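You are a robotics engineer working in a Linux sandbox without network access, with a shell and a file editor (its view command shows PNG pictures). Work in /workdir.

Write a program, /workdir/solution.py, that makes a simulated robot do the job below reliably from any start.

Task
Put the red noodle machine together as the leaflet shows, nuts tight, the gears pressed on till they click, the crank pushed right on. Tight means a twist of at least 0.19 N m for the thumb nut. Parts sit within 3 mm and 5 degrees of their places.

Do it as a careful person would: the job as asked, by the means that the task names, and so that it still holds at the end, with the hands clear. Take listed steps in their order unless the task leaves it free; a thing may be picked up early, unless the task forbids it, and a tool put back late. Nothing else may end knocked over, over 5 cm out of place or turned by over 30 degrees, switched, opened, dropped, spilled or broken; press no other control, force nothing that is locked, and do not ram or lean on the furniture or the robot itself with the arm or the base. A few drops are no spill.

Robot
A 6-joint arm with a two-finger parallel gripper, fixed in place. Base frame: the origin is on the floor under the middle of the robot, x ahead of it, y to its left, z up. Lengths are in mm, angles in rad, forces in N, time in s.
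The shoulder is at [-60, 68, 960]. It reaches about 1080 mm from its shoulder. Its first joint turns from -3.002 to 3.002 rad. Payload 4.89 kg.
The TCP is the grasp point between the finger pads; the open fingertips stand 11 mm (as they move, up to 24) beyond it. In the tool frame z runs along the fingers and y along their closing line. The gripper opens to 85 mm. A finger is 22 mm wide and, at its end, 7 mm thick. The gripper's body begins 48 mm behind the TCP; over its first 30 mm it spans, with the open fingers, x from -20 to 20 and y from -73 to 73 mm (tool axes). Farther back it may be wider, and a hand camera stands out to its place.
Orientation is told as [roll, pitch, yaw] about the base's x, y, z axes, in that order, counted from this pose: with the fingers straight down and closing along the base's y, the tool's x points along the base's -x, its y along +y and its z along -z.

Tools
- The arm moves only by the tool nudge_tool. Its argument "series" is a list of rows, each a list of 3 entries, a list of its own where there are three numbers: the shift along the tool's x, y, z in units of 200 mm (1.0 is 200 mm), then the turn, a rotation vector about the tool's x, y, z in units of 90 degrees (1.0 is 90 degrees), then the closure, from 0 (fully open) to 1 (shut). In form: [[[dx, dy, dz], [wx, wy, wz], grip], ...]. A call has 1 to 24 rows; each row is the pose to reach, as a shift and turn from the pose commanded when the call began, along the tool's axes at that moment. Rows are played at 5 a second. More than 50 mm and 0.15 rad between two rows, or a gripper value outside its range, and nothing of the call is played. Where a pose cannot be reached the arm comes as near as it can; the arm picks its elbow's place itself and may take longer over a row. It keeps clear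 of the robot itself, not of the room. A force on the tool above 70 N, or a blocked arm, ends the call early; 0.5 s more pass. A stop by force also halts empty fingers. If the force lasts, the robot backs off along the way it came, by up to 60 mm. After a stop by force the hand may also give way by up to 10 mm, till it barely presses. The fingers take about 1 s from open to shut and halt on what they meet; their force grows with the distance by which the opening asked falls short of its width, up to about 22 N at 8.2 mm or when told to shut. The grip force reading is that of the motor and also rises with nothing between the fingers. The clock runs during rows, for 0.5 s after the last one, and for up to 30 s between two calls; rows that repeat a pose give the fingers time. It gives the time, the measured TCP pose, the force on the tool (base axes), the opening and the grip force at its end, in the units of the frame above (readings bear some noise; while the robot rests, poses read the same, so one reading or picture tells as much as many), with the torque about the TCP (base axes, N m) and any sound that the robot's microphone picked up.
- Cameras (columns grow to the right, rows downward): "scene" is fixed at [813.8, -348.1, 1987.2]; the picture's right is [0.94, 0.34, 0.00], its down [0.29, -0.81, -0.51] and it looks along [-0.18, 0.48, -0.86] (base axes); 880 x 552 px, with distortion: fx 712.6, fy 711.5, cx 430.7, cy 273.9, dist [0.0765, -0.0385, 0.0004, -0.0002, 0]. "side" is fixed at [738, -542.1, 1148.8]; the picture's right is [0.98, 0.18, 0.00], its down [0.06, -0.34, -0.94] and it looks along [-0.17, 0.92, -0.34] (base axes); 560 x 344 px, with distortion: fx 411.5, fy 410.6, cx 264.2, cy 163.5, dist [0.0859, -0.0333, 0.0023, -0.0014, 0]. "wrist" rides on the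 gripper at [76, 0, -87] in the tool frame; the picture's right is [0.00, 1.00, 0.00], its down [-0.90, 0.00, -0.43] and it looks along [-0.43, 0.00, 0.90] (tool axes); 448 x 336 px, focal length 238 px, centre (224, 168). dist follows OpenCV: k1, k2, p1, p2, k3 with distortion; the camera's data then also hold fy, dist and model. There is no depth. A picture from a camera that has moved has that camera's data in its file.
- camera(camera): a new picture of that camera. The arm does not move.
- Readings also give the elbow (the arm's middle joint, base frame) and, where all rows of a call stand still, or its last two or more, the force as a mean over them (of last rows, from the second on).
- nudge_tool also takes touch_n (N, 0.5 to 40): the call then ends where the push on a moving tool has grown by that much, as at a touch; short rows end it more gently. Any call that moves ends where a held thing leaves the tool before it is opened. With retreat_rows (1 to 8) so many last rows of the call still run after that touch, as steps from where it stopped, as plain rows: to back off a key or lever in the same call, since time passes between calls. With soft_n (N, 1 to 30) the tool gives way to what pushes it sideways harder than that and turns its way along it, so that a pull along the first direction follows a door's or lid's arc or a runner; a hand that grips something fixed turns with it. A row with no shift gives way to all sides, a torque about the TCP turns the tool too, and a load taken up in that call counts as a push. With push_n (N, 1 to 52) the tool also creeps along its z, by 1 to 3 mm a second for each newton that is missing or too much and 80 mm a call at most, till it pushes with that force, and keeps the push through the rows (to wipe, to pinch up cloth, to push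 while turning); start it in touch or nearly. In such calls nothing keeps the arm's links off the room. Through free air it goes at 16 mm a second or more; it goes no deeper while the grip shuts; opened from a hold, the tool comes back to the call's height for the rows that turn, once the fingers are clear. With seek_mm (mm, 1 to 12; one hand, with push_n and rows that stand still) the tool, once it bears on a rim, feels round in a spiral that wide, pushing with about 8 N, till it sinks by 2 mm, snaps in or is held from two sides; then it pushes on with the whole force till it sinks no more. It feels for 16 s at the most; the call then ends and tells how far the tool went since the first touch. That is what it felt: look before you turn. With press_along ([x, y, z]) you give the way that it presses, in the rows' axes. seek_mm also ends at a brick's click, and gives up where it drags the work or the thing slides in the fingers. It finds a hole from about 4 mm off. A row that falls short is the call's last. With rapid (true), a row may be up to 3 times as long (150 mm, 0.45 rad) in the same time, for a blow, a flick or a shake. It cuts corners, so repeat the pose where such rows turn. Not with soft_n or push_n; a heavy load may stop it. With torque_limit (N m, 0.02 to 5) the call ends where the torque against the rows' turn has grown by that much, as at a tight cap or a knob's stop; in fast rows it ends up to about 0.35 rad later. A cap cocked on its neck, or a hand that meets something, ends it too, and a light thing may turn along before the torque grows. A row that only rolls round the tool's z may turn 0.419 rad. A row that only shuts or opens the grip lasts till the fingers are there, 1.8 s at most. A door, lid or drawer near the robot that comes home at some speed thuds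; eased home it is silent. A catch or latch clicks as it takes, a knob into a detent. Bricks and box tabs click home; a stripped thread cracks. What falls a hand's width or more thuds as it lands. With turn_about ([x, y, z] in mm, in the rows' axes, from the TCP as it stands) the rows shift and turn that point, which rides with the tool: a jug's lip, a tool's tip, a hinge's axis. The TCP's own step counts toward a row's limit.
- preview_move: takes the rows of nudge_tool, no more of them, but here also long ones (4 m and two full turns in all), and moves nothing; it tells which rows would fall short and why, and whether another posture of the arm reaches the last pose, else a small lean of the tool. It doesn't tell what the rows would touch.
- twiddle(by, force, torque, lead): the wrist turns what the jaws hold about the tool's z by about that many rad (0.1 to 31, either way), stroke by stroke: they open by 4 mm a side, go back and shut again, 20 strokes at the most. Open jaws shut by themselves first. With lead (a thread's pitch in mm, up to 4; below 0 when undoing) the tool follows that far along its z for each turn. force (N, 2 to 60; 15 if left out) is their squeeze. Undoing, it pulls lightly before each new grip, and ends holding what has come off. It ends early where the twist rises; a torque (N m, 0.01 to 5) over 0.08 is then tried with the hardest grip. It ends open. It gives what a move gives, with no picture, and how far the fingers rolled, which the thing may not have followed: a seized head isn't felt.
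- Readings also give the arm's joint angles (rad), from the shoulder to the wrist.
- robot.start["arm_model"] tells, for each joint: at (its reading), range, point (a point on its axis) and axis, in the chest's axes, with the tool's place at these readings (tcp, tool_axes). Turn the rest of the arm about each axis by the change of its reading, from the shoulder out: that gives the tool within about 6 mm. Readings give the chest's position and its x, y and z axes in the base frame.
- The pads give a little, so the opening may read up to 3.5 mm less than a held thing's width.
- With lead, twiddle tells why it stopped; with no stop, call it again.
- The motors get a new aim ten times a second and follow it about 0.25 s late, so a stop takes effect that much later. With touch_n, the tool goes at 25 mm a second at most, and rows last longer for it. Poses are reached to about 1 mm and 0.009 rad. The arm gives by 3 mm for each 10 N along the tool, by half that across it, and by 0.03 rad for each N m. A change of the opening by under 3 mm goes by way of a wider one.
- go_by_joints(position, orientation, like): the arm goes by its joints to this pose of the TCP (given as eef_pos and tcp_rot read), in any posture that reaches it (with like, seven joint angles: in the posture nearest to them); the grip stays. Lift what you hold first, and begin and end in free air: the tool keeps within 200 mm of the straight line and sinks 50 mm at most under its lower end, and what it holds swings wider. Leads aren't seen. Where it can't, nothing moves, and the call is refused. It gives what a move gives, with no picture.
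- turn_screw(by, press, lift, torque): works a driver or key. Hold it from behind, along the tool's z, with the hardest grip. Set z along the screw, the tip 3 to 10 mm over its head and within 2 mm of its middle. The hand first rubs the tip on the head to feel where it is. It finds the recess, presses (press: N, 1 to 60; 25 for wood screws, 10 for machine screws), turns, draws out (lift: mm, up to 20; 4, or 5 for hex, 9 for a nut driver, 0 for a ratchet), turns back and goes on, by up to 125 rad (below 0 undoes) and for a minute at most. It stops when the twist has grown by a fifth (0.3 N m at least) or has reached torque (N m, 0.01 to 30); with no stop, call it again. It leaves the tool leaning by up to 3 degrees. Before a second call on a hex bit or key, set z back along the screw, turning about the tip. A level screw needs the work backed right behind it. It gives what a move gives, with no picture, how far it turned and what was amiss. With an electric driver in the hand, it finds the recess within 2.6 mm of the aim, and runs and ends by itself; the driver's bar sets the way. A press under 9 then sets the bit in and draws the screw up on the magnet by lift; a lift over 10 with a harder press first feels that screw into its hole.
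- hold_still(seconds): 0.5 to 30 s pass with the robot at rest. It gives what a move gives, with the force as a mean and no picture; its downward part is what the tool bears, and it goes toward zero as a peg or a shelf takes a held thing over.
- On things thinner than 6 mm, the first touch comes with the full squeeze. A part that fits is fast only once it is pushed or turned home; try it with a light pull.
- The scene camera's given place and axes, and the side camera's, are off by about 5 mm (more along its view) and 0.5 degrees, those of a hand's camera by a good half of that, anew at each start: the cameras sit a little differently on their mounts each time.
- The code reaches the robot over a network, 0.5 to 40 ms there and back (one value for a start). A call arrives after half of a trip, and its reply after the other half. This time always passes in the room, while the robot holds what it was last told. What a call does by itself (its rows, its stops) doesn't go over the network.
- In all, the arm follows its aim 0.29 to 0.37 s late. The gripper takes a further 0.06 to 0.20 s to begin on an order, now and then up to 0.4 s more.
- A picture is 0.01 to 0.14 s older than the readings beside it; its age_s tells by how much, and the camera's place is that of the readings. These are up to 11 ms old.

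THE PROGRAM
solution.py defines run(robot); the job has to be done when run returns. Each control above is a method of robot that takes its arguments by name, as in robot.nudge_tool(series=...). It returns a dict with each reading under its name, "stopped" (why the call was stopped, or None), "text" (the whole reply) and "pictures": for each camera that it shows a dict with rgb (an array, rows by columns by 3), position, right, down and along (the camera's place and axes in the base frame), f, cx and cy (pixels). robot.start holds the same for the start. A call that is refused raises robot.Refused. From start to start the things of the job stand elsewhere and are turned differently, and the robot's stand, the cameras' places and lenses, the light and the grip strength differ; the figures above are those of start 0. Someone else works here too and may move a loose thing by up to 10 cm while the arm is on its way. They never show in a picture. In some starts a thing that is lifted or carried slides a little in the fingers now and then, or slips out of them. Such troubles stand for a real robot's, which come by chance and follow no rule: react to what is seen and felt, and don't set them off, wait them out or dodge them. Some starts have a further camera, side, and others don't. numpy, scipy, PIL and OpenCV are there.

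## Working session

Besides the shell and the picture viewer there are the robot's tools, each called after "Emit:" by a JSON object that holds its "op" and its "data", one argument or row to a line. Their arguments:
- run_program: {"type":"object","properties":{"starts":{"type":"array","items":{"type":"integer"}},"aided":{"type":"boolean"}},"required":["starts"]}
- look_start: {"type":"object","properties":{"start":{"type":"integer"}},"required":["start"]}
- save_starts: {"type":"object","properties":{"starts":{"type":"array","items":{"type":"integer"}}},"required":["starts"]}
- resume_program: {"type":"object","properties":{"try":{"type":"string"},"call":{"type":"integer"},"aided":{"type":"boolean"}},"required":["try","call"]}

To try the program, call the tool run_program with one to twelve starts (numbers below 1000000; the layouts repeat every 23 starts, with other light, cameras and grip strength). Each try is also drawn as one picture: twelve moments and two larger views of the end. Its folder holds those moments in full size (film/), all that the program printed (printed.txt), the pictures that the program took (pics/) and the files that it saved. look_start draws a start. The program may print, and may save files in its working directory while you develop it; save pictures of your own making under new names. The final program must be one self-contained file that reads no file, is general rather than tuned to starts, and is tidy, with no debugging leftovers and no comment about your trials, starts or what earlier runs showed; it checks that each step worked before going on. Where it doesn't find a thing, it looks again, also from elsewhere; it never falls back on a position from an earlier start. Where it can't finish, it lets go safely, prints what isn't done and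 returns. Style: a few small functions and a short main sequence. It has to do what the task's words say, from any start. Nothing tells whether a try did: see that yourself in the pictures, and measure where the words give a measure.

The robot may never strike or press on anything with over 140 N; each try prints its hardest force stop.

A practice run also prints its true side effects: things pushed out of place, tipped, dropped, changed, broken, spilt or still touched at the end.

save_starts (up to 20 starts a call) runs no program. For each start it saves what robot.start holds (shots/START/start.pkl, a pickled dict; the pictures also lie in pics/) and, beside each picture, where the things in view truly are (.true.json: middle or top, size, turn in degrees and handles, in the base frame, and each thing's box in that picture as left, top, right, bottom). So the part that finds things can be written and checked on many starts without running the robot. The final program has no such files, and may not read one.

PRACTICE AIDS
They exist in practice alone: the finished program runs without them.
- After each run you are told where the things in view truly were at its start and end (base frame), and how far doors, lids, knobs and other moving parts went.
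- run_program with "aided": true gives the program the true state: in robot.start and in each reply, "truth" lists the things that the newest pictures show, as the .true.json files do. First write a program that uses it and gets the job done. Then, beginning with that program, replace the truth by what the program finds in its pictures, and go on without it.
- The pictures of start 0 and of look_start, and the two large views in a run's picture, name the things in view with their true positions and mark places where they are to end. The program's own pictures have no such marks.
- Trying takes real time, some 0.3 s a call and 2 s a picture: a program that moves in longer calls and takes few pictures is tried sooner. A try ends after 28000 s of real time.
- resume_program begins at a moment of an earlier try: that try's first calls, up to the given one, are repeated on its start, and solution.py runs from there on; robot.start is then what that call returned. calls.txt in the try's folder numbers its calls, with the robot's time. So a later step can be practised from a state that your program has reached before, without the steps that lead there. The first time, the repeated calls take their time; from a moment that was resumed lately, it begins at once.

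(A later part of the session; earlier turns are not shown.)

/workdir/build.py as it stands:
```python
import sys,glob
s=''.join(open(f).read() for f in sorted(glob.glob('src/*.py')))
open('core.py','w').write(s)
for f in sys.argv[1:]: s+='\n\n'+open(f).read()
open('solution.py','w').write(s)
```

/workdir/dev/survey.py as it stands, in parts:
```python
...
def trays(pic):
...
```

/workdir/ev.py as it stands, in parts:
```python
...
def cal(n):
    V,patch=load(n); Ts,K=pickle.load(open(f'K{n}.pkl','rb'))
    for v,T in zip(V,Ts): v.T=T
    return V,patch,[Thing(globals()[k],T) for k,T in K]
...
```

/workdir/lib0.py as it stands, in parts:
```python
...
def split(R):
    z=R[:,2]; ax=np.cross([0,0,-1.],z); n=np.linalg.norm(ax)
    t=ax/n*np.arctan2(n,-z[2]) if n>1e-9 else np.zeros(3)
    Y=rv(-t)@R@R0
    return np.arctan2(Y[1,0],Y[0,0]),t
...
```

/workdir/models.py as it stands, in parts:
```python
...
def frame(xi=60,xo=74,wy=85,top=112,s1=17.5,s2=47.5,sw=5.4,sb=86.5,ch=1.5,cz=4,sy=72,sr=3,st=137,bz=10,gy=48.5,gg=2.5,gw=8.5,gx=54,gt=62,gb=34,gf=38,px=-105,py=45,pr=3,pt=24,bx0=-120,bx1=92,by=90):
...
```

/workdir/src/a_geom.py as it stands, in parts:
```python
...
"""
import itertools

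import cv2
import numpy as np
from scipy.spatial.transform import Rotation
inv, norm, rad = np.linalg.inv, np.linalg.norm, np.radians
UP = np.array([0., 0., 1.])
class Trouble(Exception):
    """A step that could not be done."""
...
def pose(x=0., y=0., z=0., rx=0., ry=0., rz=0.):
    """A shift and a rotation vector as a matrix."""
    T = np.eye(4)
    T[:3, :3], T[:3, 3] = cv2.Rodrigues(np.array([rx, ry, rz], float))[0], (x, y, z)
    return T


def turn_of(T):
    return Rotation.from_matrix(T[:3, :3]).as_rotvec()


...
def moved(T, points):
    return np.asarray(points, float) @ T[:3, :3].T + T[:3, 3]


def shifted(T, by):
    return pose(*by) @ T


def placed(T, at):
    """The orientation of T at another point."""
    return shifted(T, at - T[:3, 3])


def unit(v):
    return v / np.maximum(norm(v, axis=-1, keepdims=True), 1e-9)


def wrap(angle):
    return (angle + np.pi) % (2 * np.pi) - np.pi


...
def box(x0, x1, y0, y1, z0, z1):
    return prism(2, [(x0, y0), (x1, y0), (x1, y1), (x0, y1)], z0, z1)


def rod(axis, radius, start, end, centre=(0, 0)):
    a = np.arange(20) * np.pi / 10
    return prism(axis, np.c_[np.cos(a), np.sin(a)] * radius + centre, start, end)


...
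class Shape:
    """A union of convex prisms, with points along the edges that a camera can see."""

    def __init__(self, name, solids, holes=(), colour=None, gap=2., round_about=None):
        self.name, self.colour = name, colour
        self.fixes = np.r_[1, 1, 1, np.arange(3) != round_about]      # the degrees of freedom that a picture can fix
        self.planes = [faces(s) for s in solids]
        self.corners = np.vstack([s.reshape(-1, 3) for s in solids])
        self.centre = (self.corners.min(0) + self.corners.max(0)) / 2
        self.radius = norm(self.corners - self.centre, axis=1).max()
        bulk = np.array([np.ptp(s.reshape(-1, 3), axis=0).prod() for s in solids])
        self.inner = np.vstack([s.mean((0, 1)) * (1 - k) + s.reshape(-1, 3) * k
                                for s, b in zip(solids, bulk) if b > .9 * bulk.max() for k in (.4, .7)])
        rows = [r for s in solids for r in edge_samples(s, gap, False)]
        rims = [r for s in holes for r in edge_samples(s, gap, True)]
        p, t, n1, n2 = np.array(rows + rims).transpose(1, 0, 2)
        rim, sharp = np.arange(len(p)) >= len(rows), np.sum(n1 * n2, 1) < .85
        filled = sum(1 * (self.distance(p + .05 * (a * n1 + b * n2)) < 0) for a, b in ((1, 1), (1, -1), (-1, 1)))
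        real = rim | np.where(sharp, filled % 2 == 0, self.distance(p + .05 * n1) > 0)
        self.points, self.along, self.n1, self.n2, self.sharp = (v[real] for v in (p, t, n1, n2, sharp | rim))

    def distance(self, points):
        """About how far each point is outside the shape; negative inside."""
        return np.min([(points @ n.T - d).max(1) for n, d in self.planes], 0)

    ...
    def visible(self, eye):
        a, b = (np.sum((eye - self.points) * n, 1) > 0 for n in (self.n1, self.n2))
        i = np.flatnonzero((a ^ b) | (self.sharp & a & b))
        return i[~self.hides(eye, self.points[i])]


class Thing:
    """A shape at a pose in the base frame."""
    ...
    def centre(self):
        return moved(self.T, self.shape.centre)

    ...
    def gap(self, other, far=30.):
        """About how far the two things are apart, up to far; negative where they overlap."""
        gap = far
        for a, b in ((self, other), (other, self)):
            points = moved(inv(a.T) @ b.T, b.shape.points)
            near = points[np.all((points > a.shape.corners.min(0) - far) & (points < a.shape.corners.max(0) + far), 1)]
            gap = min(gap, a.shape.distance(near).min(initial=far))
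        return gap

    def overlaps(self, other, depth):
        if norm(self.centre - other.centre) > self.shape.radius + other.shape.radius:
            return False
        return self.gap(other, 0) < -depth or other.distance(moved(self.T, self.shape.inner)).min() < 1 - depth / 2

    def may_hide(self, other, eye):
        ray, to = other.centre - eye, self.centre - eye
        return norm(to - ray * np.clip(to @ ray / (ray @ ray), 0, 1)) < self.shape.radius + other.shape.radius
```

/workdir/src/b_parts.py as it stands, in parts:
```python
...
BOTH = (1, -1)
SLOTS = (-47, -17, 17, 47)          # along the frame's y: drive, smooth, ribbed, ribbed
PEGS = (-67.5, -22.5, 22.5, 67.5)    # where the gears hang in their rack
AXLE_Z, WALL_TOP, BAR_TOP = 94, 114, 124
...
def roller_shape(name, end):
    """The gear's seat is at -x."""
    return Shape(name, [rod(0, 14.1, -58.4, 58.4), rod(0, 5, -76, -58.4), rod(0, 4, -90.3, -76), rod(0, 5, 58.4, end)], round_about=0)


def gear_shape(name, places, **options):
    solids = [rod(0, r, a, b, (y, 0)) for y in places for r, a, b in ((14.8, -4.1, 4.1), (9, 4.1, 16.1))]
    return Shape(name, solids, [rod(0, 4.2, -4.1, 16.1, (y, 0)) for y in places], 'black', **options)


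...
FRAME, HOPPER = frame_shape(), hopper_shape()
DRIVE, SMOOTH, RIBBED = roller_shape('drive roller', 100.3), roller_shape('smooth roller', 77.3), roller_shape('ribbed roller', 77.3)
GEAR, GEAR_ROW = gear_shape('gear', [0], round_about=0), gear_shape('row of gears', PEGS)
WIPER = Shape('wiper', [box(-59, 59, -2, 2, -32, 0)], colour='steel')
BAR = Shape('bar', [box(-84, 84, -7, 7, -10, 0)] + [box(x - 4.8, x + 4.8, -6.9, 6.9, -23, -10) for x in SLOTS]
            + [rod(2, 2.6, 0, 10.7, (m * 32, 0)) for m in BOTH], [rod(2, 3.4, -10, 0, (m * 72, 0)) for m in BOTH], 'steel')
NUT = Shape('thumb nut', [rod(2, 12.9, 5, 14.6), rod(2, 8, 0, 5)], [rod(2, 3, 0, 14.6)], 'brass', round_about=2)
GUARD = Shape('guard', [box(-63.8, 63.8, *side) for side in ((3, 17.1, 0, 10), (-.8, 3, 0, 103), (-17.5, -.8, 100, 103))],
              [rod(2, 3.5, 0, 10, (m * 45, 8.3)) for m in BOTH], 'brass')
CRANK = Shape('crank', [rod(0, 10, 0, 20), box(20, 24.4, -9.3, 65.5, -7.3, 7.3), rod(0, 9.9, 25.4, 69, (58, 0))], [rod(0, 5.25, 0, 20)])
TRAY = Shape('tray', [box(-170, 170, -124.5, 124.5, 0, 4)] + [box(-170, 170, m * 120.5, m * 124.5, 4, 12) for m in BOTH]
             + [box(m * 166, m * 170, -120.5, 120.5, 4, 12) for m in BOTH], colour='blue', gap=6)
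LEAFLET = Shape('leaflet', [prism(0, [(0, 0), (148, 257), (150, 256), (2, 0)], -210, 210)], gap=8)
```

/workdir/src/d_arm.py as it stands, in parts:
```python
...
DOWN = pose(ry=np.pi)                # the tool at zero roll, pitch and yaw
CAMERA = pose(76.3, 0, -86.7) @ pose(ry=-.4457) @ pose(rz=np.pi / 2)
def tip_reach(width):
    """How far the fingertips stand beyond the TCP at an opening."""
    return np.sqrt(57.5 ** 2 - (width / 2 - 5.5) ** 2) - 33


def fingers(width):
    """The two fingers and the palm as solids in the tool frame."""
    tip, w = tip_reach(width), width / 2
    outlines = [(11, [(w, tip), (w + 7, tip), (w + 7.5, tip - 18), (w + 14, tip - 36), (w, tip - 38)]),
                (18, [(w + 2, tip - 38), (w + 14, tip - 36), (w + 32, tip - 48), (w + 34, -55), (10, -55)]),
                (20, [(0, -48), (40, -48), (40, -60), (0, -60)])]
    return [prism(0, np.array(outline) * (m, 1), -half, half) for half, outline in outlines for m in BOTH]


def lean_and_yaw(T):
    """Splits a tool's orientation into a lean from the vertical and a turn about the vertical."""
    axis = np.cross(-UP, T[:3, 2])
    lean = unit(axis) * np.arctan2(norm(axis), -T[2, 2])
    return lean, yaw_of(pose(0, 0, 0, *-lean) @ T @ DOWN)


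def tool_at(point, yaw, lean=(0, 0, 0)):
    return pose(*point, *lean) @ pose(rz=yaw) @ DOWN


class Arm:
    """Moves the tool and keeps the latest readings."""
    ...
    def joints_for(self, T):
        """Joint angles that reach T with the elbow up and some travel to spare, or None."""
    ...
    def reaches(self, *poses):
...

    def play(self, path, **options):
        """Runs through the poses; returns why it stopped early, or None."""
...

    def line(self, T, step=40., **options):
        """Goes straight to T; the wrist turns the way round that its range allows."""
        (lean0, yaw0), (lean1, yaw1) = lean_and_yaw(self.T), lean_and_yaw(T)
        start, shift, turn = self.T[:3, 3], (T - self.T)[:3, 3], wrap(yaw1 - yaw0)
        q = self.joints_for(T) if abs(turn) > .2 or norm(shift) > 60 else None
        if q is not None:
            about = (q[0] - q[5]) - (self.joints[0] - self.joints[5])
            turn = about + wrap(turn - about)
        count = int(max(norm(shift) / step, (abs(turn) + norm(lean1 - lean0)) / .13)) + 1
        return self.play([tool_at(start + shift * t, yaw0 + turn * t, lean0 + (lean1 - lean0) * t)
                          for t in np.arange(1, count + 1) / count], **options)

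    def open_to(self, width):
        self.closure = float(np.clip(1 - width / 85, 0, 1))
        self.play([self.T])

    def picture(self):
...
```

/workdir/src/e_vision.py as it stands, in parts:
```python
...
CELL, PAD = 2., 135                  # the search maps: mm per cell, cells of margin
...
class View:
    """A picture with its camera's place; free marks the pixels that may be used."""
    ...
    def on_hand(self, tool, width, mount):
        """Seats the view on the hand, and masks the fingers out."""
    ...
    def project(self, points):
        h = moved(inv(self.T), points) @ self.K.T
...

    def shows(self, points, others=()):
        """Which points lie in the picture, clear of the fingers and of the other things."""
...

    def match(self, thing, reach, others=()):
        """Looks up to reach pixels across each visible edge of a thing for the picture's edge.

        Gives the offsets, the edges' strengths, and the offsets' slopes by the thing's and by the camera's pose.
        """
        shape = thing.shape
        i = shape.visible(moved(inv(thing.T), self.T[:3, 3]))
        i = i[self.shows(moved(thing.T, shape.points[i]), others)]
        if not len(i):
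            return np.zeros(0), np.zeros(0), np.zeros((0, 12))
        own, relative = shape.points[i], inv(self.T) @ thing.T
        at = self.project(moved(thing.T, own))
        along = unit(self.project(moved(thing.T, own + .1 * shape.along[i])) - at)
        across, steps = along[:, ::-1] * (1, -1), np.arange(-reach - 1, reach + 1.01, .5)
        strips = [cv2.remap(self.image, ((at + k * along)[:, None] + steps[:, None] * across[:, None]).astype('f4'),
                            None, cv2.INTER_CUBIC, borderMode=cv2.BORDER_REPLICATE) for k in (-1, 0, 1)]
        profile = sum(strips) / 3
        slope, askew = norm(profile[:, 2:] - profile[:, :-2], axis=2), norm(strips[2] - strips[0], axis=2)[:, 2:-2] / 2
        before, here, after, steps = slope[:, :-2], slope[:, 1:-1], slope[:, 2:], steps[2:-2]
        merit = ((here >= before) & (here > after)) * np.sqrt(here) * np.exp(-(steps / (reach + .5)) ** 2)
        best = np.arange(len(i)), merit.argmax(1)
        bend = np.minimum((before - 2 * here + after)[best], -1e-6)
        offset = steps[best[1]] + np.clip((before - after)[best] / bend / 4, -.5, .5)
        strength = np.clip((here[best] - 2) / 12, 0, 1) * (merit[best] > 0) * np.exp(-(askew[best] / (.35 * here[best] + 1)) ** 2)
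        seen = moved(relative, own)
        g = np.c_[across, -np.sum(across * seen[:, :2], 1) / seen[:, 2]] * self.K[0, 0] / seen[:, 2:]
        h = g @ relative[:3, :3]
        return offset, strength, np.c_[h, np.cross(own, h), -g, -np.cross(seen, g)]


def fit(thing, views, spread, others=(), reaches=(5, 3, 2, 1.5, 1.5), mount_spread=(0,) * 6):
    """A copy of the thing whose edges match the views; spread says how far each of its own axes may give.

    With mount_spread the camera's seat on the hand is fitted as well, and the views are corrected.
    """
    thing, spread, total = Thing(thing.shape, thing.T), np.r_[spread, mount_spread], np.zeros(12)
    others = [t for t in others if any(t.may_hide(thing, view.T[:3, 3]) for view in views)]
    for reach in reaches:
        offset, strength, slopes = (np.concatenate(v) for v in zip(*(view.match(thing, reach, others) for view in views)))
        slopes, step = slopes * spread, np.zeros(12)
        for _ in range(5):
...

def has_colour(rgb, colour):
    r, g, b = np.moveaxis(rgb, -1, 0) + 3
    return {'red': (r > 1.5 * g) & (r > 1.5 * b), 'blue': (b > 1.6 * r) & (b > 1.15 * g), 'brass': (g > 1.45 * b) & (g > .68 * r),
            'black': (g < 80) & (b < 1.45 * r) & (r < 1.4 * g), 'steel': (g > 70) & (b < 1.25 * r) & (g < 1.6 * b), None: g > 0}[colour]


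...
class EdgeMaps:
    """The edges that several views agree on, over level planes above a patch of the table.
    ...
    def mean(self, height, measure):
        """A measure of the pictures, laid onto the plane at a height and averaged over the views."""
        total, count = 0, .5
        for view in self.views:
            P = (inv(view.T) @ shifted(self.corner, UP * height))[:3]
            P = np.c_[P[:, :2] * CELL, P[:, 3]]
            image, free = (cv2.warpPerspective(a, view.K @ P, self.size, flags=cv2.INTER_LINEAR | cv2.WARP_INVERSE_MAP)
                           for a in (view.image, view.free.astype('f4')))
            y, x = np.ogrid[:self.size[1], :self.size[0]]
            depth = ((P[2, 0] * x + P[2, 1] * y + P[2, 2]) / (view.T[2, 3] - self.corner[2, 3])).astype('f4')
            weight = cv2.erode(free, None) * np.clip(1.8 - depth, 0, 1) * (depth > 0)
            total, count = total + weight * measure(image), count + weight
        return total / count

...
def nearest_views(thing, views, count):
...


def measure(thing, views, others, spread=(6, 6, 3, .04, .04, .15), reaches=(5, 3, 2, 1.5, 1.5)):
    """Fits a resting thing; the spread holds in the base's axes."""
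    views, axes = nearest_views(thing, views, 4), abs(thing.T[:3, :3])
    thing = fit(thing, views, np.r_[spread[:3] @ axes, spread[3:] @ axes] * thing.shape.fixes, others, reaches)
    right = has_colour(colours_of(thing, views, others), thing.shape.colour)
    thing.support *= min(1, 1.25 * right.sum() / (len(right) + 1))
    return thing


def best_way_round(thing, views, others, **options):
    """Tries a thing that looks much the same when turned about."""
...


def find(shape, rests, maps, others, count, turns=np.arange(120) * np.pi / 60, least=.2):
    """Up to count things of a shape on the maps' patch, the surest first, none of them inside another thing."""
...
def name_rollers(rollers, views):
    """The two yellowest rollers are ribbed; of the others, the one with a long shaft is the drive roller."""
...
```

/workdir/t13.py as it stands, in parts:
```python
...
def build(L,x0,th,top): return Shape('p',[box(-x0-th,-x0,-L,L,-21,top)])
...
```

View /workdir/v/a.png

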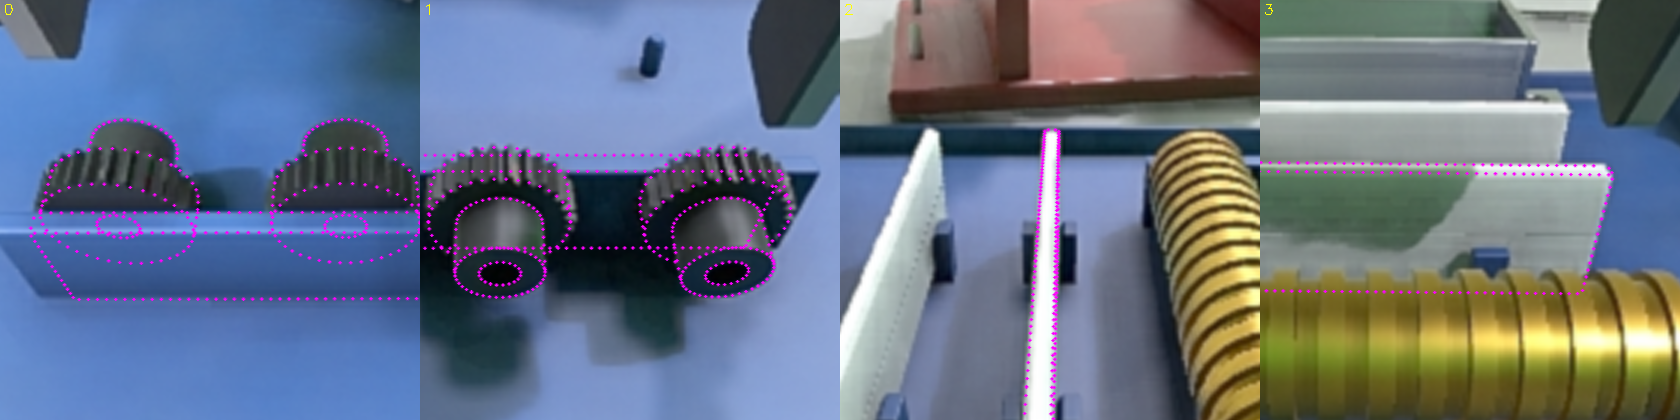

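```bash
cd /workdir && python3 - <<'EOF'
s=open('/workdir/src/a_geom.py').read()
s=s.replace(", gap=2., round_about=None):",", gap=2.):")
s=s.replace("        self.fixes = np.r_[1, 1, 1, np.arange(3) != round_about]      # the degrees of freedom that a picture can fix\n","")
s=s.replace("if b > .9 * bulk.max() for k","if abs(b - bulk[0]) < 1 for k")
s=s.replace('''"""A union of convex prisms, with points along the edges that a camera can see."""''','''"""A union of convex prisms, with points along its edges, and points inside its first prism to judge its colour by."""''')
s=s.replace("import itertools\n","import itertools\nfrom collections import namedtuple\nfrom functools import lru_cache\n")
s=s.replace('''    def distance(self, points):
        return self.shape.distance(moved(inv(self.T), points))
''','''    def carried(self, T):
        return Thing(self.shape, T @ self.T)

    def distance(self, points):
        return self.shape.distance(moved(inv(self.T), points))
''')
s=s.replace('''        gap = far
        for a, b''','''        gap = far
        if norm(self.centre - other.centre) > self.shape.radius + other.shape.radius + far:
            return gap
        for a, b''')
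s=s.replace('''        if norm(self.centre - other.centre) > self.shape.radius + other.shape.radius:
            return False
''','')
open('/workdir/src/a_geom.py','w').write(s)

s=open('/workdir/src/b_parts.py').read()
s=s.replace(", round_about=0)",")").replace(", round_about=2)",")")
s=s.replace("def gear_shape(name, places, **options):","def gear_shape(name, places, rack=()):")
s=s.replace("Shape(name, solids, [rod(0, 4.2, -4.1, 16.1, (y, 0)) for y in places], 'black', **options)","Shape(name, [*solids, *rack], [rod(0, 4.2, -4.1, 16.1, (y, 0)) for y in places], 'black')")
s=s.replace("GEAR, GEAR_ROW = gear_shape('gear', [0]), gear_shape('row of gears', PEGS)","PLATE = box(-9.5, -5, -90, 90, -21, 6.5)\nGEAR, GEAR_ROW, GEAR_RACK = gear_shape('gear', [0]), gear_shape('row of gears', PEGS, [PLATE]), Shape('gear rack', [PLATE])")
open('/workdir/src/b_parts.py','w').write(s)

s=open('/workdir/src/d_arm.py').read()
s=s.replace('''def lean_and_yaw(T):''','''@lru_cache(None)
def hand_shape(width):
    """Fingers, body, wrist and camera in the tool frame."""
    return Shape('hand', fingers(width) + [box(-20, 20, -66, 66, -90, -55), rod(2, 44, -260, -78), box(50, 98, -22, 22, -112, -76)], gap=4)


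def tilt_of(T):
    return np.arccos(np.clip(-T[2, 2], -1, 1))


def lean_and_yaw(T):''')
a=s.index('    def line(self'); b=s.index('    def open_to')
s=s[:a]+'''    def within_reach(self, T):
        """T, drawn toward the robot if it is too far out."""
        for back in range(0, 400, 15):
            near = shifted(T, -back * unit(T[:3, 3] * (1, 1, 0))) @ pose(rz=back / 2000)
            if self.reaches(near):
                return near
        return T

    def route(self, start, goal, step=40.):
        """Poses along a straight line; the wrist turns the way round that its range allows."""
        (lean0, yaw0), (lean1, yaw1) = lean_and_yaw(start), lean_and_yaw(goal)
        shift, turn = (goal - start)[:3, 3], wrap(yaw1 - yaw0)
        if abs(turn) > .1 or norm(shift) > 60:
            a, b = self.joints_for(start), self.joints_for(goal)
            if a is not None and b is not None:
                about = (b[0] - b[5]) - (a[0] - a[5])
                turn = about + wrap(turn - about)
        count = int(max(norm(shift) / step, (abs(turn) + norm(lean1 - lean0)) / .13)) + 1
        return [tool_at(start[:3, 3] + shift * t, yaw0 + turn * t, lean0 + (lean1 - lean0) * t) for t in np.arange(1, count + 1) / count]

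    def line(self, goal, step=40., **options):
        return self.play(self.route(self.T, goal, step), **options)

'''+s[b:]
open('/workdir/src/d_arm.py','w').write(s)

s=open('/workdir/src/e_vision.py').read()
a=s.index('    def match(self'); b=s.index('def has_colour')
s=s[:a]+'''    def match(self, thing, reach, others=()):
        """Looks up to reach pixels across each visible edge of a thing for the picture's edge.

        Gives the offsets, the edges' strengths, the points, and the pixels that each point crosses per mm of its travel.
        """
        i = thing.shape.visible(moved(inv(thing.T), self.T[:3, 3]))
        i = i[self.shows(moved(thing.T, thing.shape.points[i]), others)]
        points = moved(thing.T, thing.shape.points[i])
        if not len(i):
            return np.zeros(0), np.zeros(0), points, points
        at = self.project(points)
        along = unit(self.project(points + .1 * thing.shape.along[i] @ thing.T[:3, :3].T) - at)
        across, steps = along[:, ::-1] * (1, -1), np.arange(-reach - 1, reach + 1.01, .5)
        strips = [cv2.remap(self.image, ((at + k * along)[:, None] + steps[:, None] * across[:, None]).astype('f4'),
                            None, cv2.INTER_CUBIC, borderMode=cv2.BORDER_REPLICATE) for k in (-1, 0, 1)]
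        profile = sum(strips) / 3
        slope, askew = norm(profile[:, 2:] - profile[:, :-2], axis=2), norm(strips[2] - strips[0], axis=2)[:, 2:-2] / 2
        before, here, after, steps = slope[:, :-2], slope[:, 1:-1], slope[:, 2:], steps[2:-2]
        merit = ((here >= before) & (here > after)) * np.sqrt(here) * np.exp(-(steps / (reach + .5)) ** 2)
        best = np.arange(len(i)), merit.argmax(1)
        bend = np.minimum((before - 2 * here + after)[best], -1e-6)
        offset = steps[best[1]] + np.clip((before - after)[best] / bend / 4, -.5, .5)
        strength = np.clip((here[best] - 2) / 12, 0, 1) * (merit[best] > 0) * np.exp(-(askew[best] / (.35 * here[best] + 1)) ** 2)
        seen = moved(inv(self.T), points)
        rates = np.c_[across, -np.sum(across * seen[:, :2], 1) / seen[:, 2]] * self.K[0, 0] / seen[:, 2:]
        return offset, strength, points, rates @ self.T[:3, :3].T


def rates_about(T, points, rates):
    """Pixels crossed per shift along, and per turn about, the axes of T."""
    rates = rates @ T[:3, :3]
    return np.c_[rates, np.cross(moved(inv(T), points), rates)]


def fit(thing, views, spread, others=(), reaches=(5, 3, 2, 1.5, 1.5), pivot=None, mount_spread=(0,) * 6):
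    """A copy of the thing whose edges match the views; spread says how far it may give along and about the pivot's axes.

    With mount_spread the camera's seat on the hand is fitted as well, and the views are corrected.
    """
    pivot = pose(*thing.centre) if pivot is None else pivot
    spread, total = np.r_[spread, mount_spread], np.zeros(12)
    others = [t for t in others if any(t.may_hide(thing, view.T[:3, 3]) for view in views)]
    for reach in reaches:
        matches = [view.match(thing, reach, others) for view in views]
        offset, strength, points, rates = (np.concatenate(v) for v in zip(*matches))
        by_mount = np.vstack([-rates_about(view.T, *m[2:]) for view, m in zip(views, matches)])
        slopes, step = np.c_[rates_about(pivot, points, rates), by_mount] * spread, np.zeros(12)
        for _ in range(5):
            weighted = slopes.T * strength / (1 + ((offset - slopes @ step) * 4 / reach) ** 2)
            step = np.linalg.solve(weighted @ slopes + np.eye(12), weighted @ offset - total)
        total += step
        thing = thing.carried(pivot @ pose(*(step * spread)[:6]) @ inv(pivot))
        for view in views:
            view.T = view.T @ pose(*(step * spread)[6:])
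    hits, shares = np.sqrt(strength) * np.exp(-((offset - slopes @ step) / .7) ** 2), (rates @ thing.T[:3, :3]) ** 2
    thing.support, thing.evidence = np.prod(hits @ shares / (shares.sum(0) + 3)) ** (1 / 3), np.sum(hits - .3)
    return thing


'''+s[b:]
s=s.replace('''    """Fits a resting thing; the spread holds in the base's axes."""
    views, axes = nearest_views(thing, views, 4), abs(thing.T[:3, :3])
    thing = fit(thing, views, np.r_[spread[:3] @ axes, spread[3:] @ axes] * thing.shape.fixes, others, reaches)
''','''    """Fits a resting thing, and lowers its support if its colour is wrong."""
    views = nearest_views(thing, views, 4)
    thing = fit(thing, views, spread, others, reaches)
''')
open('/workdir/src/e_vision.py','w').write(s)
EOF
cat > src/f_bench.py <<'EOF'
# ---------------------------------------------------------------- how each part lies, is held and goes in

def spins(axis, step):
    return [pose(**{axis: a}) for a in rad(np.arange(0, 360, step))]


# rests: how it may lie.  grip: where the pads meet it, how far the tips go beyond that, its width there, shifts along it.
# holds, twins: turns of the grasp, and of its seat, that serve as well.  way: the side of the frame that it comes from.
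# stops: how far from its seat it pauses to be aimed.
Handling = namedtuple('Handling', 'rests point bite width offsets holds twins way stops')
ENDS, ALONG = spins('rz', 180), (0, 15, -15, 30, -30)
ROLLER = Handling([pose(z=24)], (0, 0, 0), 6, 28.2, ALONG, spins('rx', 10), spins('rx', 5), UP, (38,))
HANDLING = {
    WIPER: Handling([pose(z=38)], (0, 0, -7), 7, 4, ALONG, [pose()], ENDS, UP, (74, 26)),
    DRIVE: ROLLER, SMOOTH: ROLLER, RIBBED: ROLLER,
    BAR: Handling([pose(z=26), pose(z=9, rx=np.pi / 2)], (0, 0, -4), 4, 14, (0, 14, -14, 52, -52), [pose()], ENDS, UP, (28,)),
    NUT: Handling([pose(z=2)], (0, 0, 10), 5, 25.8, (0,), spins('rz', 15), spins('rz', 30), UP, (18,)),
    GEAR: Handling([pose(z=25)], (17, 0, 0), 6, 18, (0,), spins('rx', 10), spins('rx', 10), (-1, 0, 0), (20,)),
    GUARD: Handling([pose(z=2)], (0, -7.25, 101.5), 3, 20.5, ALONG, [pose()], [pose()], UP, (22,)),
    HOPPER: Handling([pose(z=2)], (0, 0, 38), 10, 47.6, ALONG, [pose()], ENDS, UP, (17,)),
    CRANK: Handling([pose(z=14), pose(z=14, rx=np.pi)], (8, 0, 0), 5, 20, (0,), spins('rx', 10), spins('rx', 10), (1, 0, 0), (25,)),
}
HALF_TURN = np.arange(60) * np.pi / 60


def grasps(part):
    """Tool poses in a part's frame, the plainest first."""
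    how, found = HANDLING[part.shape], []
    for turn, offset, pitch, end in itertools.product(how.holds, how.offsets, rad([0, 10, -10, 20, -20, 30, -30]), ENDS):
        hold = turn @ pose(*how.point) @ pose(offset, ry=pitch) @ end @ DOWN @ pose(z=how.bite - tip_reach(how.width))
        if tilt_of(part.T @ hold) < .6:
            found.append((tilt_of(part.T @ hold) + abs(pitch) + abs(offset) / 100, hold))
    return [hold for _, hold in sorted(found, key=lambda f: f[0])]


class Bench:
    """What the robot knows of its table, and the looks and moves that rest on that."""

    def __init__(self, robot):
        self.robot, self.arm, self.mount = robot, Arm(robot), np.eye(4)
        self.frame, self.patch, self.held = None, None, None      # held: in the tool's frame
        self.fixtures, self.loose, self.fitted = [], [], []       # fitted: in the machine frame's own

    @property
    def machine(self):
        return [self.frame] + [part.carried(self.frame.T) for part in self.fitted] if self.frame else []

    @property
    def things(self):
        return self.machine + self.loose + self.fixtures

    def around(self, thing):
        """What may hide a thing or stand in its place."""
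        load = [self.held.carried(self.arm.T)] if self.held else []
        return [t for t in self.things + load if t is not thing and t.shape is not TRAY]

    def look(self):
        return View(self.arm.picture()).on_hand(self.arm.T, self.arm.width, self.mount)

    def clearance(self, tool, width, load=None):
        """The least gap that the hand, and a load in it, would leave to the table and to the things on it."""
        movers = [Thing(hand_shape(round(width)), tool)] + ([load.carried(tool)] if load else [])
        floor = min(moved(m.T, m.shape.corners)[:, 2].min() for m in movers) - self.patch[2, 3]
        return min([floor] + [m.gap(t) for m in movers for t in self.things])

    def travel(self, goal):
        """Goes up, across and down to a pose, as low as the things on the way allow."""
        arm = self.arm
        for height in max(arm.T[2, 3], goal[2, 3]) + np.arange(0, 400, 25):
            a, b = (arm.within_reach(shifted(T, UP * (height - T[2, 3]))) for T in (arm.T, goal))
            across = arm.route(a, b)
            if all(self.clearance(T, arm.width, self.held) > 18 for T in across):
                break
        if arm.play(arm.route(arm.T, a) + across + arm.route(b, goal)):
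            raise Trouble('the arm was stopped on its way')

    def look_from(self, tool):
        self.travel(self.arm.within_reach(tool))
        return self.look()

    def look_round(self, centre, bearings):
        """Pictures of a point from several sides, leans and distances."""
        views, out = [], np.arctan2(centre[1], centre[0])
        for yaw, pitch, distance in bearings:
            tool = pose(rz=out + yaw) @ pose(ry=pitch) @ DOWN
            camera = tool @ CAMERA
            tool = self.arm.within_reach(placed(tool, centre - moved(camera, (0, -.12 * distance, distance))))
            if self.clearance(tool, self.arm.width, self.held) > 20:
                views.append(self.look_from(tool))
        return views

    # ------------------------------------------------------------ finding things

    def find_trays(self):
        """Lays the working patch over the two trays that the fixed camera shows; its y points to the robot's side."""
        view = View(self.robot.camera(camera='scene')['pictures']['scene'])
        maps = EdgeMaps([view], pose(650, 0, TABLE), (650, 1200))
        blue = (maps.mean(8, lambda image: has_colour(image, 'blue')) > .3).astype('u1')
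        blue = cv2.morphologyEx(cv2.morphologyEx(blue, cv2.MORPH_OPEN, np.ones((4, 4))), cv2.MORPH_CLOSE, np.ones((21, 21)))
        blobs = []
        for outline in cv2.findContours(blue, cv2.RETR_EXTERNAL, cv2.CHAIN_APPROX_SIMPLE)[0]:
            (middle, (w, h), _), area = cv2.minAreaRect(outline), cv2.contourArea(cv2.convexHull(outline))
            if area * CELL ** 2 > 25000:
                blobs.append((area * (area / (w * h)) ** 3, moved(maps.corner, np.r_[middle, 0] * CELL)))
        if len(blobs) < 2:
            return False
        a, b = sorted((at for _, at in sorted(blobs, key=lambda blob: blob[0])[-2:]), key=lambda at: at[1])
        self.patch = pose(*(a + b) / 2, rz=np.arctan2(*(b - a)[1::-1]))
        return True

    def sweep(self, shift=0):
        """Pictures of the whole patch, there and back."""
        stations = [(m * s, y + shift, m) for y, m in ((90, -1), (-150, 1)) for s in np.linspace(-460, 460, 7)]
        return [self.look_from(self.patch @ pose(x, y, 300, rx=-.15) @ pose(rz=np.pi * (m < 0)) @ DOWN) for x, y, m in stations]

    def calibrate(self, views):
        """Fits the frame's place and the hand camera's true seat together."""
        for _ in range(2):
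            self.frame = fit(best_way_round(self.frame, views, []), views, (2, 2, 1, .003, .003, .02), reaches=(5, 4, 3, 2, 1.5, 1.5),
                             mount_spread=(2, 2, 3, .005, .005, .005))
        self.mount, self.patch[2, 3] = inv(views[0].nominal) @ views[0].T, self.frame.T[2, 3]

    def survey(self):
        """Finds the frame, the fixtures and the loose parts."""
        if not self.find_trays():
            raise Trouble('the trays were not found')
        views = self.sweep()
        whole = self.patch @ pose(0, -50), (660, 400)
        self.frame, = find(FRAME, [pose()], EdgeMaps(views, *whole), [], 1, least=.1)
        behind = EdgeMaps(views, self.patch @ pose(0, -280), (400, 150))
        self.fixtures = find(LEAFLET, [pose()], behind, self.machine, 1, np.pi + rad(np.arange(-21, 22, 3)))
        self.calibrate(views + self.look_round(self.frame.centre, FRAME_BEARINGS))
        maps = EdgeMaps(views, self.patch @ pose(0, -50), (660, 400))
        self.fixtures += find(TRAY, [pose()], maps, self.machine, 2, HALF_TURN)
        for row in find(GEAR_ROW, [pose(z=25)], maps, self.around(None), 1, HALF_TURN, least=.12):
            self.fixtures.append(Thing(GEAR_RACK, row.T))
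            self.loose += [Thing(GEAR, row.T @ pose(y=y)) for y in PEGS]
        self.loose += name_rollers(find(SMOOTH, ROLLER.rests, maps, self.around(None), 4), views)
        for shape, count in ((GUARD, 1), (CRANK, 1), (HOPPER, 1), (NUT, 4), (WIPER, 2), (BAR, 2)):
            self.loose += find(shape, HANDLING[shape].rests, maps, self.around(None), count)

    # ------------------------------------------------------------ taking a part

    def seating(self, held, seat):
        """The seat's twin to which the hand can bring a held part most nearly upright, or None."""
        how = HANDLING[held.shape]
        tools = [(self.frame.T @ seat @ twin @ inv(held.T), seat @ twin) for twin in how.twins]
        way = self.frame.T[:3, :3] @ how.way
        for tool, twin in sorted(tools, key=lambda t: round(tilt_of(t[0]), 2)):
            if tilt_of(tool) < 1 and self.clearance(tool, how.width + 4) > .8 and self.arm.reaches(tool, shifted(tool, way * 60)):
                return twin
        return None

    def plan_grasp(self, part, seat):
        """A grasp that the arm reaches, that leaves room for the fingers, and that suits the seat; and its opening."""
        width = HANDLING[part.shape].width
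        for slack, margin in ((7, 1.8), (4, 1.2), (2.5, .3)):
            for hold in grasps(part):
                tool, opening = part.T @ hold, width + 2 * slack
                if (self.arm.reaches(tool, tool @ pose(z=-45), shifted(tool, UP * 35))
                        and all(self.clearance(tool @ pose(z=-back), opening) > margin for back in (0, 12, 30))
                        and self.seating(Thing(part.shape, inv(hold)), seat) is not None):
                    return hold, opening
        raise Trouble(f'no way to grip the {part.shape.name}')

    def take(self, part, seat):
        """Looks at a part from close by, grips it and lifts it out."""
        arm, how = self.arm, HANDLING[part.shape]
        tool = part.T @ self.plan_grasp(part, seat)[0]
        arm.open_to(85)
        views = [self.look_from(tool @ pose(-50, 0, -110)), self.look_from(tool @ pose(z=-55))]
        seen = measure(part, views, self.around(part), spread=(4, 4, 2, .02, .02, .03), reaches=(8, 5, 3, 2, 1.5))
        if seen.support < .2:
            raise Trouble(f'the {part.shape.name} is not where it was')
        part.T = seen.T
        hold, opening = self.plan_grasp(part, seat)
        tool = part.T @ hold
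        arm.open_to(opening)
        self.approach(tool @ pose(z=-45))
        for back in (20, 0):
            if arm.line(tool @ pose(z=-back), step=5, touch_n=6):
                raise Trouble(f'the fingers met something at the {part.shape.name}')
        arm.open_to(0)
        if not how.width - 4.5 < arm.width < how.width + 2:
            raise Trouble(f'the fingers did not close on the {part.shape.name}')
        self.loose.remove(part)
        self.held = part.carried(inv(arm.T))
        self.held.T[1, 3] -= moved(self.held.T, moved(hold, (0, 0, tip_reach(how.width) - how.bite)))[1]
        if part.shape is GEAR:
            arm.line(shifted(arm.T, part.T[:3, 0] * 26), step=5)
        arm.line(shifted(arm.T, UP * 35), step=7)
        self.check_held(self.look())

    def approach(self, goal):
        if norm((goal - self.arm.T)[:3, 3]) < 25 and norm(turn_of(inv(goal) @ self.arm.T)) < .3:
            self.arm.line(goal)
        else:
            self.travel(goal)

    def check_held(self, view):
        """Measures the part in the fingers."""
        how = HANDLING[self.held.shape]
        pads = self.arm.T @ pose(z=tip_reach(how.width) - how.bite)
        seen = fit(self.held.carried(self.arm.T), [view], (2, .5, 1, .02, .05, .02), reaches=(8, 5, 3, 2, 1.5), pivot=pads)
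        self.held = seen.carried(inv(self.arm.T))

    def check_frame(self, view):
        seen = fit(self.frame, [view], (2, 2, .1, .001, .001, .02), self.around(self.frame))
        self.frame = seen

    # ------------------------------------------------------------ putting it in

    def tool_for(self, seat, back=0.):
        """Where the tool must be for the held part to stand that far before its seat."""
        return self.frame.T @ shifted(seat, np.multiply(HANDLING[self.held.shape].way, back)) @ inv(self.held.T)

    def aim(self, seat, back):
        self.arm.line(self.tool_for(seat, back), step=8)
        view = self.look()
        self.check_held(view)
        self.check_frame(view)

    def insert(self, seat):
        arm, how = self.arm, HANDLING[self.held.shape]
        self.travel(self.tool_for(seat, how.stops[0] + 30))
        self.aim(seat, how.stops[0] + 15)
        for stop in how.stops:
            self.aim(seat, stop + 5)
            arm.line(self.tool_for(seat, stop), step=3)
            arm.line(self.tool_for(seat, stop - 3), step=3)
        arm.line(self.tool_for(seat, -1), step=2, touch_n=8)

    def release(self):
        arm, part = self.arm, self.held.carried(inv(self.frame.T) @ self.arm.T)
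        arm.open_to(HANDLING[part.shape].width + 5)
        self.held = None
        self.fitted.append(part)
        arm.line(arm.T @ pose(z=-50), step=12)


TABLE = 740.
FRAME_BEARINGS = ((.3, -.45, 270), (1.2, .3, 290), (2.6, 0, 250), (-.2, .3, 330), (-1.3, 0, 240), (-2.6, 0, 300))
STEPS = ([(WIPER, pose(0, y, 78)) for y in (-47, 47)]
         + [(shape, pose(0, y, AXLE_Z)) for shape, y in zip((DRIVE, SMOOTH, RIBBED, RIBBED), SLOTS)]
         + [(BAR, pose(m * 67, 0, BAR_TOP, rz=np.pi / 2)) for m in BOTH]
         + [(NUT, pose(m * 67, n * 72, BAR_TOP)) for m in BOTH for n in BOTH]
         + [(GEAR, pose(-80.1, y, AXLE_Z, rz=np.pi)) for y in SLOTS]
         + [(GUARD, pose(-101.7, 0, 12.5, rz=np.pi / 2)), (HOPPER, pose(0, -32, 115)), (CRANK, pose(80.3, -47, AXLE_Z, rx=-np.pi / 2))])


EOF
cat > dev/h.py <<'EOF'
import pickle,os,time
np.set_printoptions(precision=2,suppress=True,linewidth=170)
SH={k:v for k,v in globals().items() if isinstance(v,Shape)}; NM={v:k for k,v in SH.items()}
CALLS=[0]; VIEWS=[]
class Spy:
    def __init__(s,r): s.r=r; s.start=r.start; s.Refused=r.Refused
    def __getattr__(s,k):
        def f(**a):
            CALLS[0]+=1; rep=getattr(s.r,k)(**a)
            if k!='camera':
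                extra=[l for l in rep['text'].split('\n') if l.split(':')[0] not in('time_s','eef_pos','tcp_rot','force','ft_torque','width','grip_force','joint angles','elbow','chest position','chest axes','truth')]
                extra=' '.join(extra)
                if rep.get('stopped') or k!='nudge_tool' or any(w in extra for w in('ound','short','click','seek','felt')) or 'push_n' in a: print(f'   #{CALLS[0]} {k}',{x:y for x,y in a.items() if x!='series'},'F',np.array(rep['force']),'w',rep['width'],'|',extra[:400])
            return rep
        return f
def pack(ts): return [(NM[t.shape],t.T) for t in ts if t]
def unpack(l): return [Thing(SH[k],T) for k,T in l]
def state(b): return dict(mount=b.mount,patch=b.patch.copy(),frame=pack([b.frame]),held=pack([b.held]),fixtures=pack(b.fixtures),loose=pack(b.loose),fitted=pack(b.fitted),closure=b.arm.closure)
def restore(b,d):
    b.mount,b.patch,b.arm.closure=d['mount'],d['patch'],d['closure']; b.frame=unpack(d['frame'])[0]; b.held=(unpack(d['held'])+[None])[0]
    b.fixtures,b.loose,b.fitted=(unpack(d[k]) for k in('fixtures','loose','fitted'))
SAVED={}
def mark(b,tag):
    SAVED[tag]=dict(state(b),call=CALLS[0]); pickle.dump(SAVED,open('state.pkl','wb')); print(f'== {tag} call {CALLS[0]}')
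def d6(T): return np.r_[T[:3,3],np.degrees(turn_of(T))]
_look=Bench.look
def look(b):
    pic=b.arm.picture(); v=View(pic).on_hand(b.arm.T,b.arm.width,b.mount)
    VIEWS.append(dict(call=CALLS[0],pic=pic,T=b.arm.T,width=b.arm.width,state=state(b) if b.frame else None)); return v
Bench.look=look
_fit=fit; LAST=[None]
def fit(*a,**k): LAST[0]=_fit(*a,**k); return LAST[0]
def dump(): pickle.dump(VIEWS,open('views.pkl','wb'))
def wrapm(name,before,after):
    f=getattr(Bench,name)
    def g(b,*a,**k):
        x=before(b,*a); r=f(b,*a,**k); after(b,x,*a); return r
    setattr(Bench,name,g)
EOF
cat > dev/x1.py <<'EOF'
wrapm('check_held',lambda b,*a:b.held.T,lambda b,x,*a:print(f'   held #{CALLS[0]} d',d6(b.held.T@inv(x)@pose(z=18))-[0,0,18,0,0,0],'sup %.2f w %.1f'%(LAST[0].support,b.arm.width)))
wrapm('check_frame',lambda b,*a:b.frame.T,lambda b,x,*a:print('   frame d',d6(inv(x)@b.frame.T)[[0,1,2,5]],'sup %.2f'%LAST[0].support))
def run(robot):
    b=Bench(Spy(robot))
    try:
        b.survey(); mark(b,0); print([(t.shape.name[:6],round(float(t.support),2)) for t in b.loose+b.fixtures])
        for k,(shape,seat) in enumerate(STEPS[:8]):
            part=[p for p in b.loose if p.shape is shape][0]
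            b.take(part,seat); mark(b,f'{k}h'); seat=b.seating(b.held,seat); b.insert(seat)
            print('  at',d6(inv(b.frame.T)@b.arm.T@b.held.T@inv(placed(seat,np.zeros(3))))-np.r_[seat[:3,3],0,0,0],b.arm.reply['force'])
            b.release(); b.look(); mark(b,k+1)
    finally: dump()
EOF
python3 build.py dev/h.py dev/x1.py && cat > t14.py <<'EOF'
from ev import *
class R: pass
def bench(n):
    r=R(); r.start=pickle.load(open(f'shots/{n}/start.pkl','rb')); r.camera=lambda camera:r.start
    return Bench(r)
if __name__=='__main__':
  for n in range(23):
    b=bench(n); ok=b.find_trays(); t=trays(b.robot.start['pictures']['scene']); print(n,ok and (b.patch[:2,3]-t.mean(0)).round(),end=' ')
  for n in (0,9,22):
    b=bench(n); V,b.patch,K=cal(n); b.patch[2,3]=K[0].T[2,3]; b.frame=K[0]; b.fixtures=[k for k in K if k.shape in(TRAY,LEAFLET)]; b.loose=[k for k in K[1:] if k not in b.fixtures]; print('\nstart',n)
    for shape,seat in STEPS:
        part=[p for p in b.loose if p.shape is shape][0]; t0=time.time()
        try:
            hold,op=b.plan_grasp(part,seat); tw=b.seating(Thing(shape,inv(hold)),seat)
            print(shape.name[:5],round(np.degrees(tilt_of(part.T@hold))),round(np.degrees(tilt_of(b.frame.T@tw@hold))),op,'%.1fs'%(time.time()-t0),end=' | ')
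        except Trouble as e: print(e,'%.1fs'%(time.time()-t0),end=' | ')
        b.loose.remove(part); b.fitted.append(Thing(shape,seat))
EOF
python3 t14.py
```

```text
0 [-1. -3.] 1 [ 394. -262.] 2 [  88. -458.] 3 [ 375. -252.] 4 [-3. -3.] 5 [-2. -6.] 6 False 7 [-16.  11.] 8 [-5. -3.] 9 [-5. -5.] 10 [  81. -465.] 11 [-4. -4.] 12 [-277. -416.] 13 [  86. -458.] 14 [-5. -2.] 15 [-4. -4.] 16 [-2. -3.] 17 [-3. -8.] 18 [-5. -2.] 19 [  88. -434.] 20 [-3. -5.] 21 False 22 [-24. -23.] 
start 0
wiper 1 0 18 0.1s | wiper 1 0 18 0.0s | drive 0 0 42.2 0.2s | smoot 0 45 42.2 0.2s | ribbe 0 40 42.2 0.3s | ribbe 0 45 42.2 0.3s | bar 4 0 28 0.1s | bar 21 20 28 0.2s | thumb 2 0 39.8 0.1s | thumb 7 0 39.8 0.1s | thumb 5 0 39.8 0.0s | thumb 3 0 39.8 0.0s | gear 2 20 32 0.1s | gear 2 0 32 0.1s | gear 2 0 32 0.0s | gear 2 30 32 0.1s | guard 0 0 34.5 0.1s | hoppe 1 0 61.6 0.1s | no way to grip the crank 2.2s | 
start 9
wiper 10 10 18 0.2s | wiper 0 0 18 0.1s | drive 1 0 42.2 0.1s | smoot 0 45 42.2 0.3s | ribbe 0 40 42.2 0.3s | ribbe 1 45 42.2 0.3s | bar 2 0 28 0.0s | bar 3 0 28 0.0s | thumb 5 0 39.8 0.1s | thumb 1 0 39.8 0.0s | thumb 5 0 39.8 0.0s | thumb 6 0 39.8 0.1s | gear 1 20 32 0.1s | gear 1 0 32 0.0s | gear 1 0 32 0.0s | gear 1 30 32 0.1s | guard 0 0 34.5 0.0s | hoppe 29 30 61.6 0.4s | no way to grip the crank 2.5s | 
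start 22
wiper 0 0 18 0.0s | wiper 1 0 18 0.0s | drive 0 0 42.2 0.1s | smoot 0 45 42.2 0.3s | ribbe 1 40 42.2 0.3s | ribbe 0 45 42.2 0.3s | bar 1 0 28 0.0s | bar 3 0 28 0.0s | thumb 3 0 39.8 0.0s | thumb 1 0 39.8 0.0s | thumb 0 0 39.8 0.1s | thumb 5 0 39.8 0.1s | gear 6 20 32 0.1s | gear 6 0 32 0.0s | gear 6 0 32 0.0s | gear 6 30 32 0.1s | no way to grip the guard 1.3s | hoppe 9 10 61.6 0.1s | no way to grip the crank 1.7s | 
```

```bash
cd /workdir
python3 - <<'EOF'
s=open('/workdir/src/e_vision.py').read()
s=s.replace("(b > 1.6 * r) & (b > 1.15 * g)","(b > 1.7 * r) & (b > 1.2 * g)")
open('/workdir/src/e_vision.py','w').write(s)
s=open('/workdir/src/f_bench.py').read()
s=s.replace("'blue')) > .3).astype","'blue')) > .05).astype").replace("np.ones((4, 4))), cv2.MORPH_CLOSE, np.ones((21, 21)))","np.ones((3, 3))), cv2.MORPH_CLOSE, np.ones((23, 23)))")
open('/workdir/src/f_bench.py','w').write(s)
s=open('/workdir/src/d_arm.py').read()
s=s.replace('''    outlines = [(11, [(w, tip), (w + 7, tip), (w + 7.5, tip - 18), (w + 14, tip - 36), (w, tip - 38)]),
                (18, [''','''    outlines = [(11, [(w, tip), (w + 7, tip), (w + 7.5, tip - 38), (w, tip - 38)]),
                (13, [(w + 7, tip - 18), (w + 14, tip - 36), (w + 7, tip - 38)]),
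                (19, [''')
open('/workdir/src/d_arm.py','w').write(s)
s=open('/workdir/src/e_vision.py').read()
s=s.replace("np.clip(1.8 - depth, 0, 1) * (depth > 0)","np.clip(1.8 - depth, .1, 1) * (depth > 0)")
open('/workdir/src/e_vision.py','w').write(s)
EOF
python3 build.py dev/h.py dev/x1.py; python3 t14.py | head -1
```

```text
0 [-4. -5.] 1 [-4. -6.] 2 [-4. -6.] 3 [-4. -6.] 4 [-4. -5.] 5 [-4. -6.] 6 [-2. -6.] 7 [-11.   5.] 8 [-7. -5.] 9 [-6. -6.] 10 [-5. -7.] 11 [-7. -6.] 12 [-33. -38.] 13 [-5. -7.] 14 [-7. -4.] 15 [-6. -6.] 16 [-4. -5.] 17 [-4. -8.] 18 [-7. -4.] 19 [-5. -6.] 20 [-5. -7.] 21 [19. 16.] 22 [-6. -6.] 
```

```bash
cd /workdir && sed -i 's/np.clip(1.8 - depth, .1, 1)/np.clip(1.8 - depth, .02, 1)/' src/e_vision.py && sed -i "s/'blue')) > .05)/'blue')) > .02)/" src/f_bench.py && python3 build.py dev/h.py dev/x1.py; python3 t14.py | head -1
```

```text
0 [-4. -5.] 1 [-4. -6.] 2 [-4. -6.] 3 [-4. -6.] 4 [-4. -5.] 5 [-4. -6.] 6 [-2. -6.] 7 [-11.   5.] 8 [-7. -5.] 9 [-6. -6.] 10 [-5. -7.] 11 [-7. -6.] 12 [-33. -38.] 13 [-5. -7.] 14 [-7. -4.] 15 [-6. -6.] 16 [-4. -5.] 17 [-4. -8.] 18 [-7. -4.] 19 [-5. -6.] 20 [-5. -7.] 21 [19. 16.] 22 [-6. -6.] 
```

Emit:
{"op": "run_program", "data": {
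  "starts": [0]
}}

```text
start 0: the program crashed; ended at 139 s after 75 calls; force stops 0; side effects: none; picture: runs/009_start0/film.png
truly, at the start (base frame, mm): machine frame middle [575.0, 326.0, 808.0], turned -138.0 degrees; roller wiper middle [384.0, 668.0, 762.0], turned -45.0 degrees; roller wiper middle [408.0, 692.0, 762.0], turned -45.0 degrees; drive roller middle [324.0, 602.0, 764.0], turned 45.0 degrees; smooth roller middle [249.0, 544.0, 764.0], turned 45.0 degrees; ribbed roller middle [349.0, 643.0, 764.0], turned 45.0 degrees; ribbed roller middle [282.0, 577.0, 764.0], turned 45.0 degrees; bearing bar middle [935.0, 383.0, 758.0], turned -12.0 degrees; bearing bar middle [776.0, 256.0, 762.0], turned -45.0 degrees; hopper middle [580.0, 554.0, 760.0], turned 148.0 degrees; gear guard middle [795.0, 83.0, 795.0], turned -38.0 degrees; crank middle [941.0, 234.0, 754.0], turned 45.0 degrees; gear middle [758.0, 150.0, 765.0], turned -100.0 degrees; gear middle [789.0, 182.0, 765.0], turned -99.0 degrees; gear middle [821.0, 214.0, 765.0], turned -98.0 degrees; gear middle [853.0, 246.0, 765.0], turned -97.0 degrees
truly, at the end (base frame, mm): machine frame middle [575.0, 326.0, 808.0], turned -138.0 degrees; roller wiper middle [529.0, 348.0, 808.0], turned -138.0 degrees; roller wiper middle [408.0, 692.0, 762.0], turned -45.0 degrees; drive roller middle [324.0, 602.0, 764.0], turned 45.0 degrees; smooth roller middle [249.0, 544.0, 764.0], turned 45.0 degrees; ribbed roller middle [349.0, 643.0, 764.0], turned 45.0 degrees; ribbed roller middle [282.0, 577.0, 764.0], turned 45.0 degrees; bearing bar middle [935.0, 383.0, 758.0], turned -12.0 degrees; bearing bar middle [776.0, 256.0, 762.0], turned -45.0 degrees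; hopper middle [580.0, 554.0, 760.0], turned 148.0 degrees; gear guard middle [795.0, 83.0, 795.0], turned -38.0 degrees; crank middle [941.0, 234.0, 754.0], turned 45.0 degrees; gear middle [758.0, 150.0, 765.0], turned -100.0 degrees; gear middle [789.0, 182.0, 765.0], turned -99.0 degrees; gear middle [821.0, 214.0, 765.0], turned -98.0 degrees; gear middle [853.0, 246.0, 765.0], turned -97.0 degrees
== 0 call 43
[('gear', 0.0), ('gear', 0.0), ('gear', 0.0), ('gear', 0.0), ('drive ', 0.39), ('smooth', 0.43), ('ribbed', 0.0), ('ribbed', 0.0), ('guard', 0.55), ('crank', 0.46), ('hopper', 0.37), ('thumb ', 0.61), ('thumb ', 0.6), ('thumb ', 0.6), ('thumb ', 0.59), ('wiper', 0.55), ('wiper', 0.55), ('bar', 0.47), ('bar', 0.42), ('leafle', 0.79), ('tray', 0.29), ('tray', 0.28), ('gear r', 0.0)]
   held #55 d [ 0.69  0.23 -0.3   0.45  1.07 -0.26] sup 0.23 w 4.1
== 0h call 55
   held #58 d [ 0.62  0.25 -0.21  0.12  1.76 -0.43] sup 0.09 w 4.1
   frame d [ 0.34  0.23 -0.01 -0.15] sup 0.46
   held #60 d [ 0.17  0.08 -0.12  0.    1.28 -0.04] sup 0.15 w 4.1
   frame d [-0.    0.06 -0.03  0.01] sup 0.49
   held #64 d [-1.32  0.02  0.13 -0.16 -1.28  0.08] sup 0.20 w 4.1
   frame d [0.14 0.08 0.03 0.  ] sup 0.51
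   #67 nudge_tool {'touch_n': 8} F [-0.5 -1.  -0.2] w 4.1 | joints allow a turn about the tool's z of: [0.175, -5.76] stopped in row 12: the force on the tool changed by as much as was asked; the commanded pose now lies on the row's line, as far along as the tool got
  at [ 0.03 -0.26  5.28 -0.38  0.32 -0.28] [-0.5, -1.0, -0.2]
== 1 call 70
Traceback (most recent call last):
  File "solution.py", line 885, in run
    b.take(part,seat); mark(b,f'{k}h'); seat=b.seating(b.held,seat); b.insert(seat)
    ~~~~~~^^^^^^^^^^^
  File "solution.py", line 758, in take
    raise Trouble(f'the {part.shape.name} is not where it was')
<run_path>.Trouble: the wiper is not where it was
```

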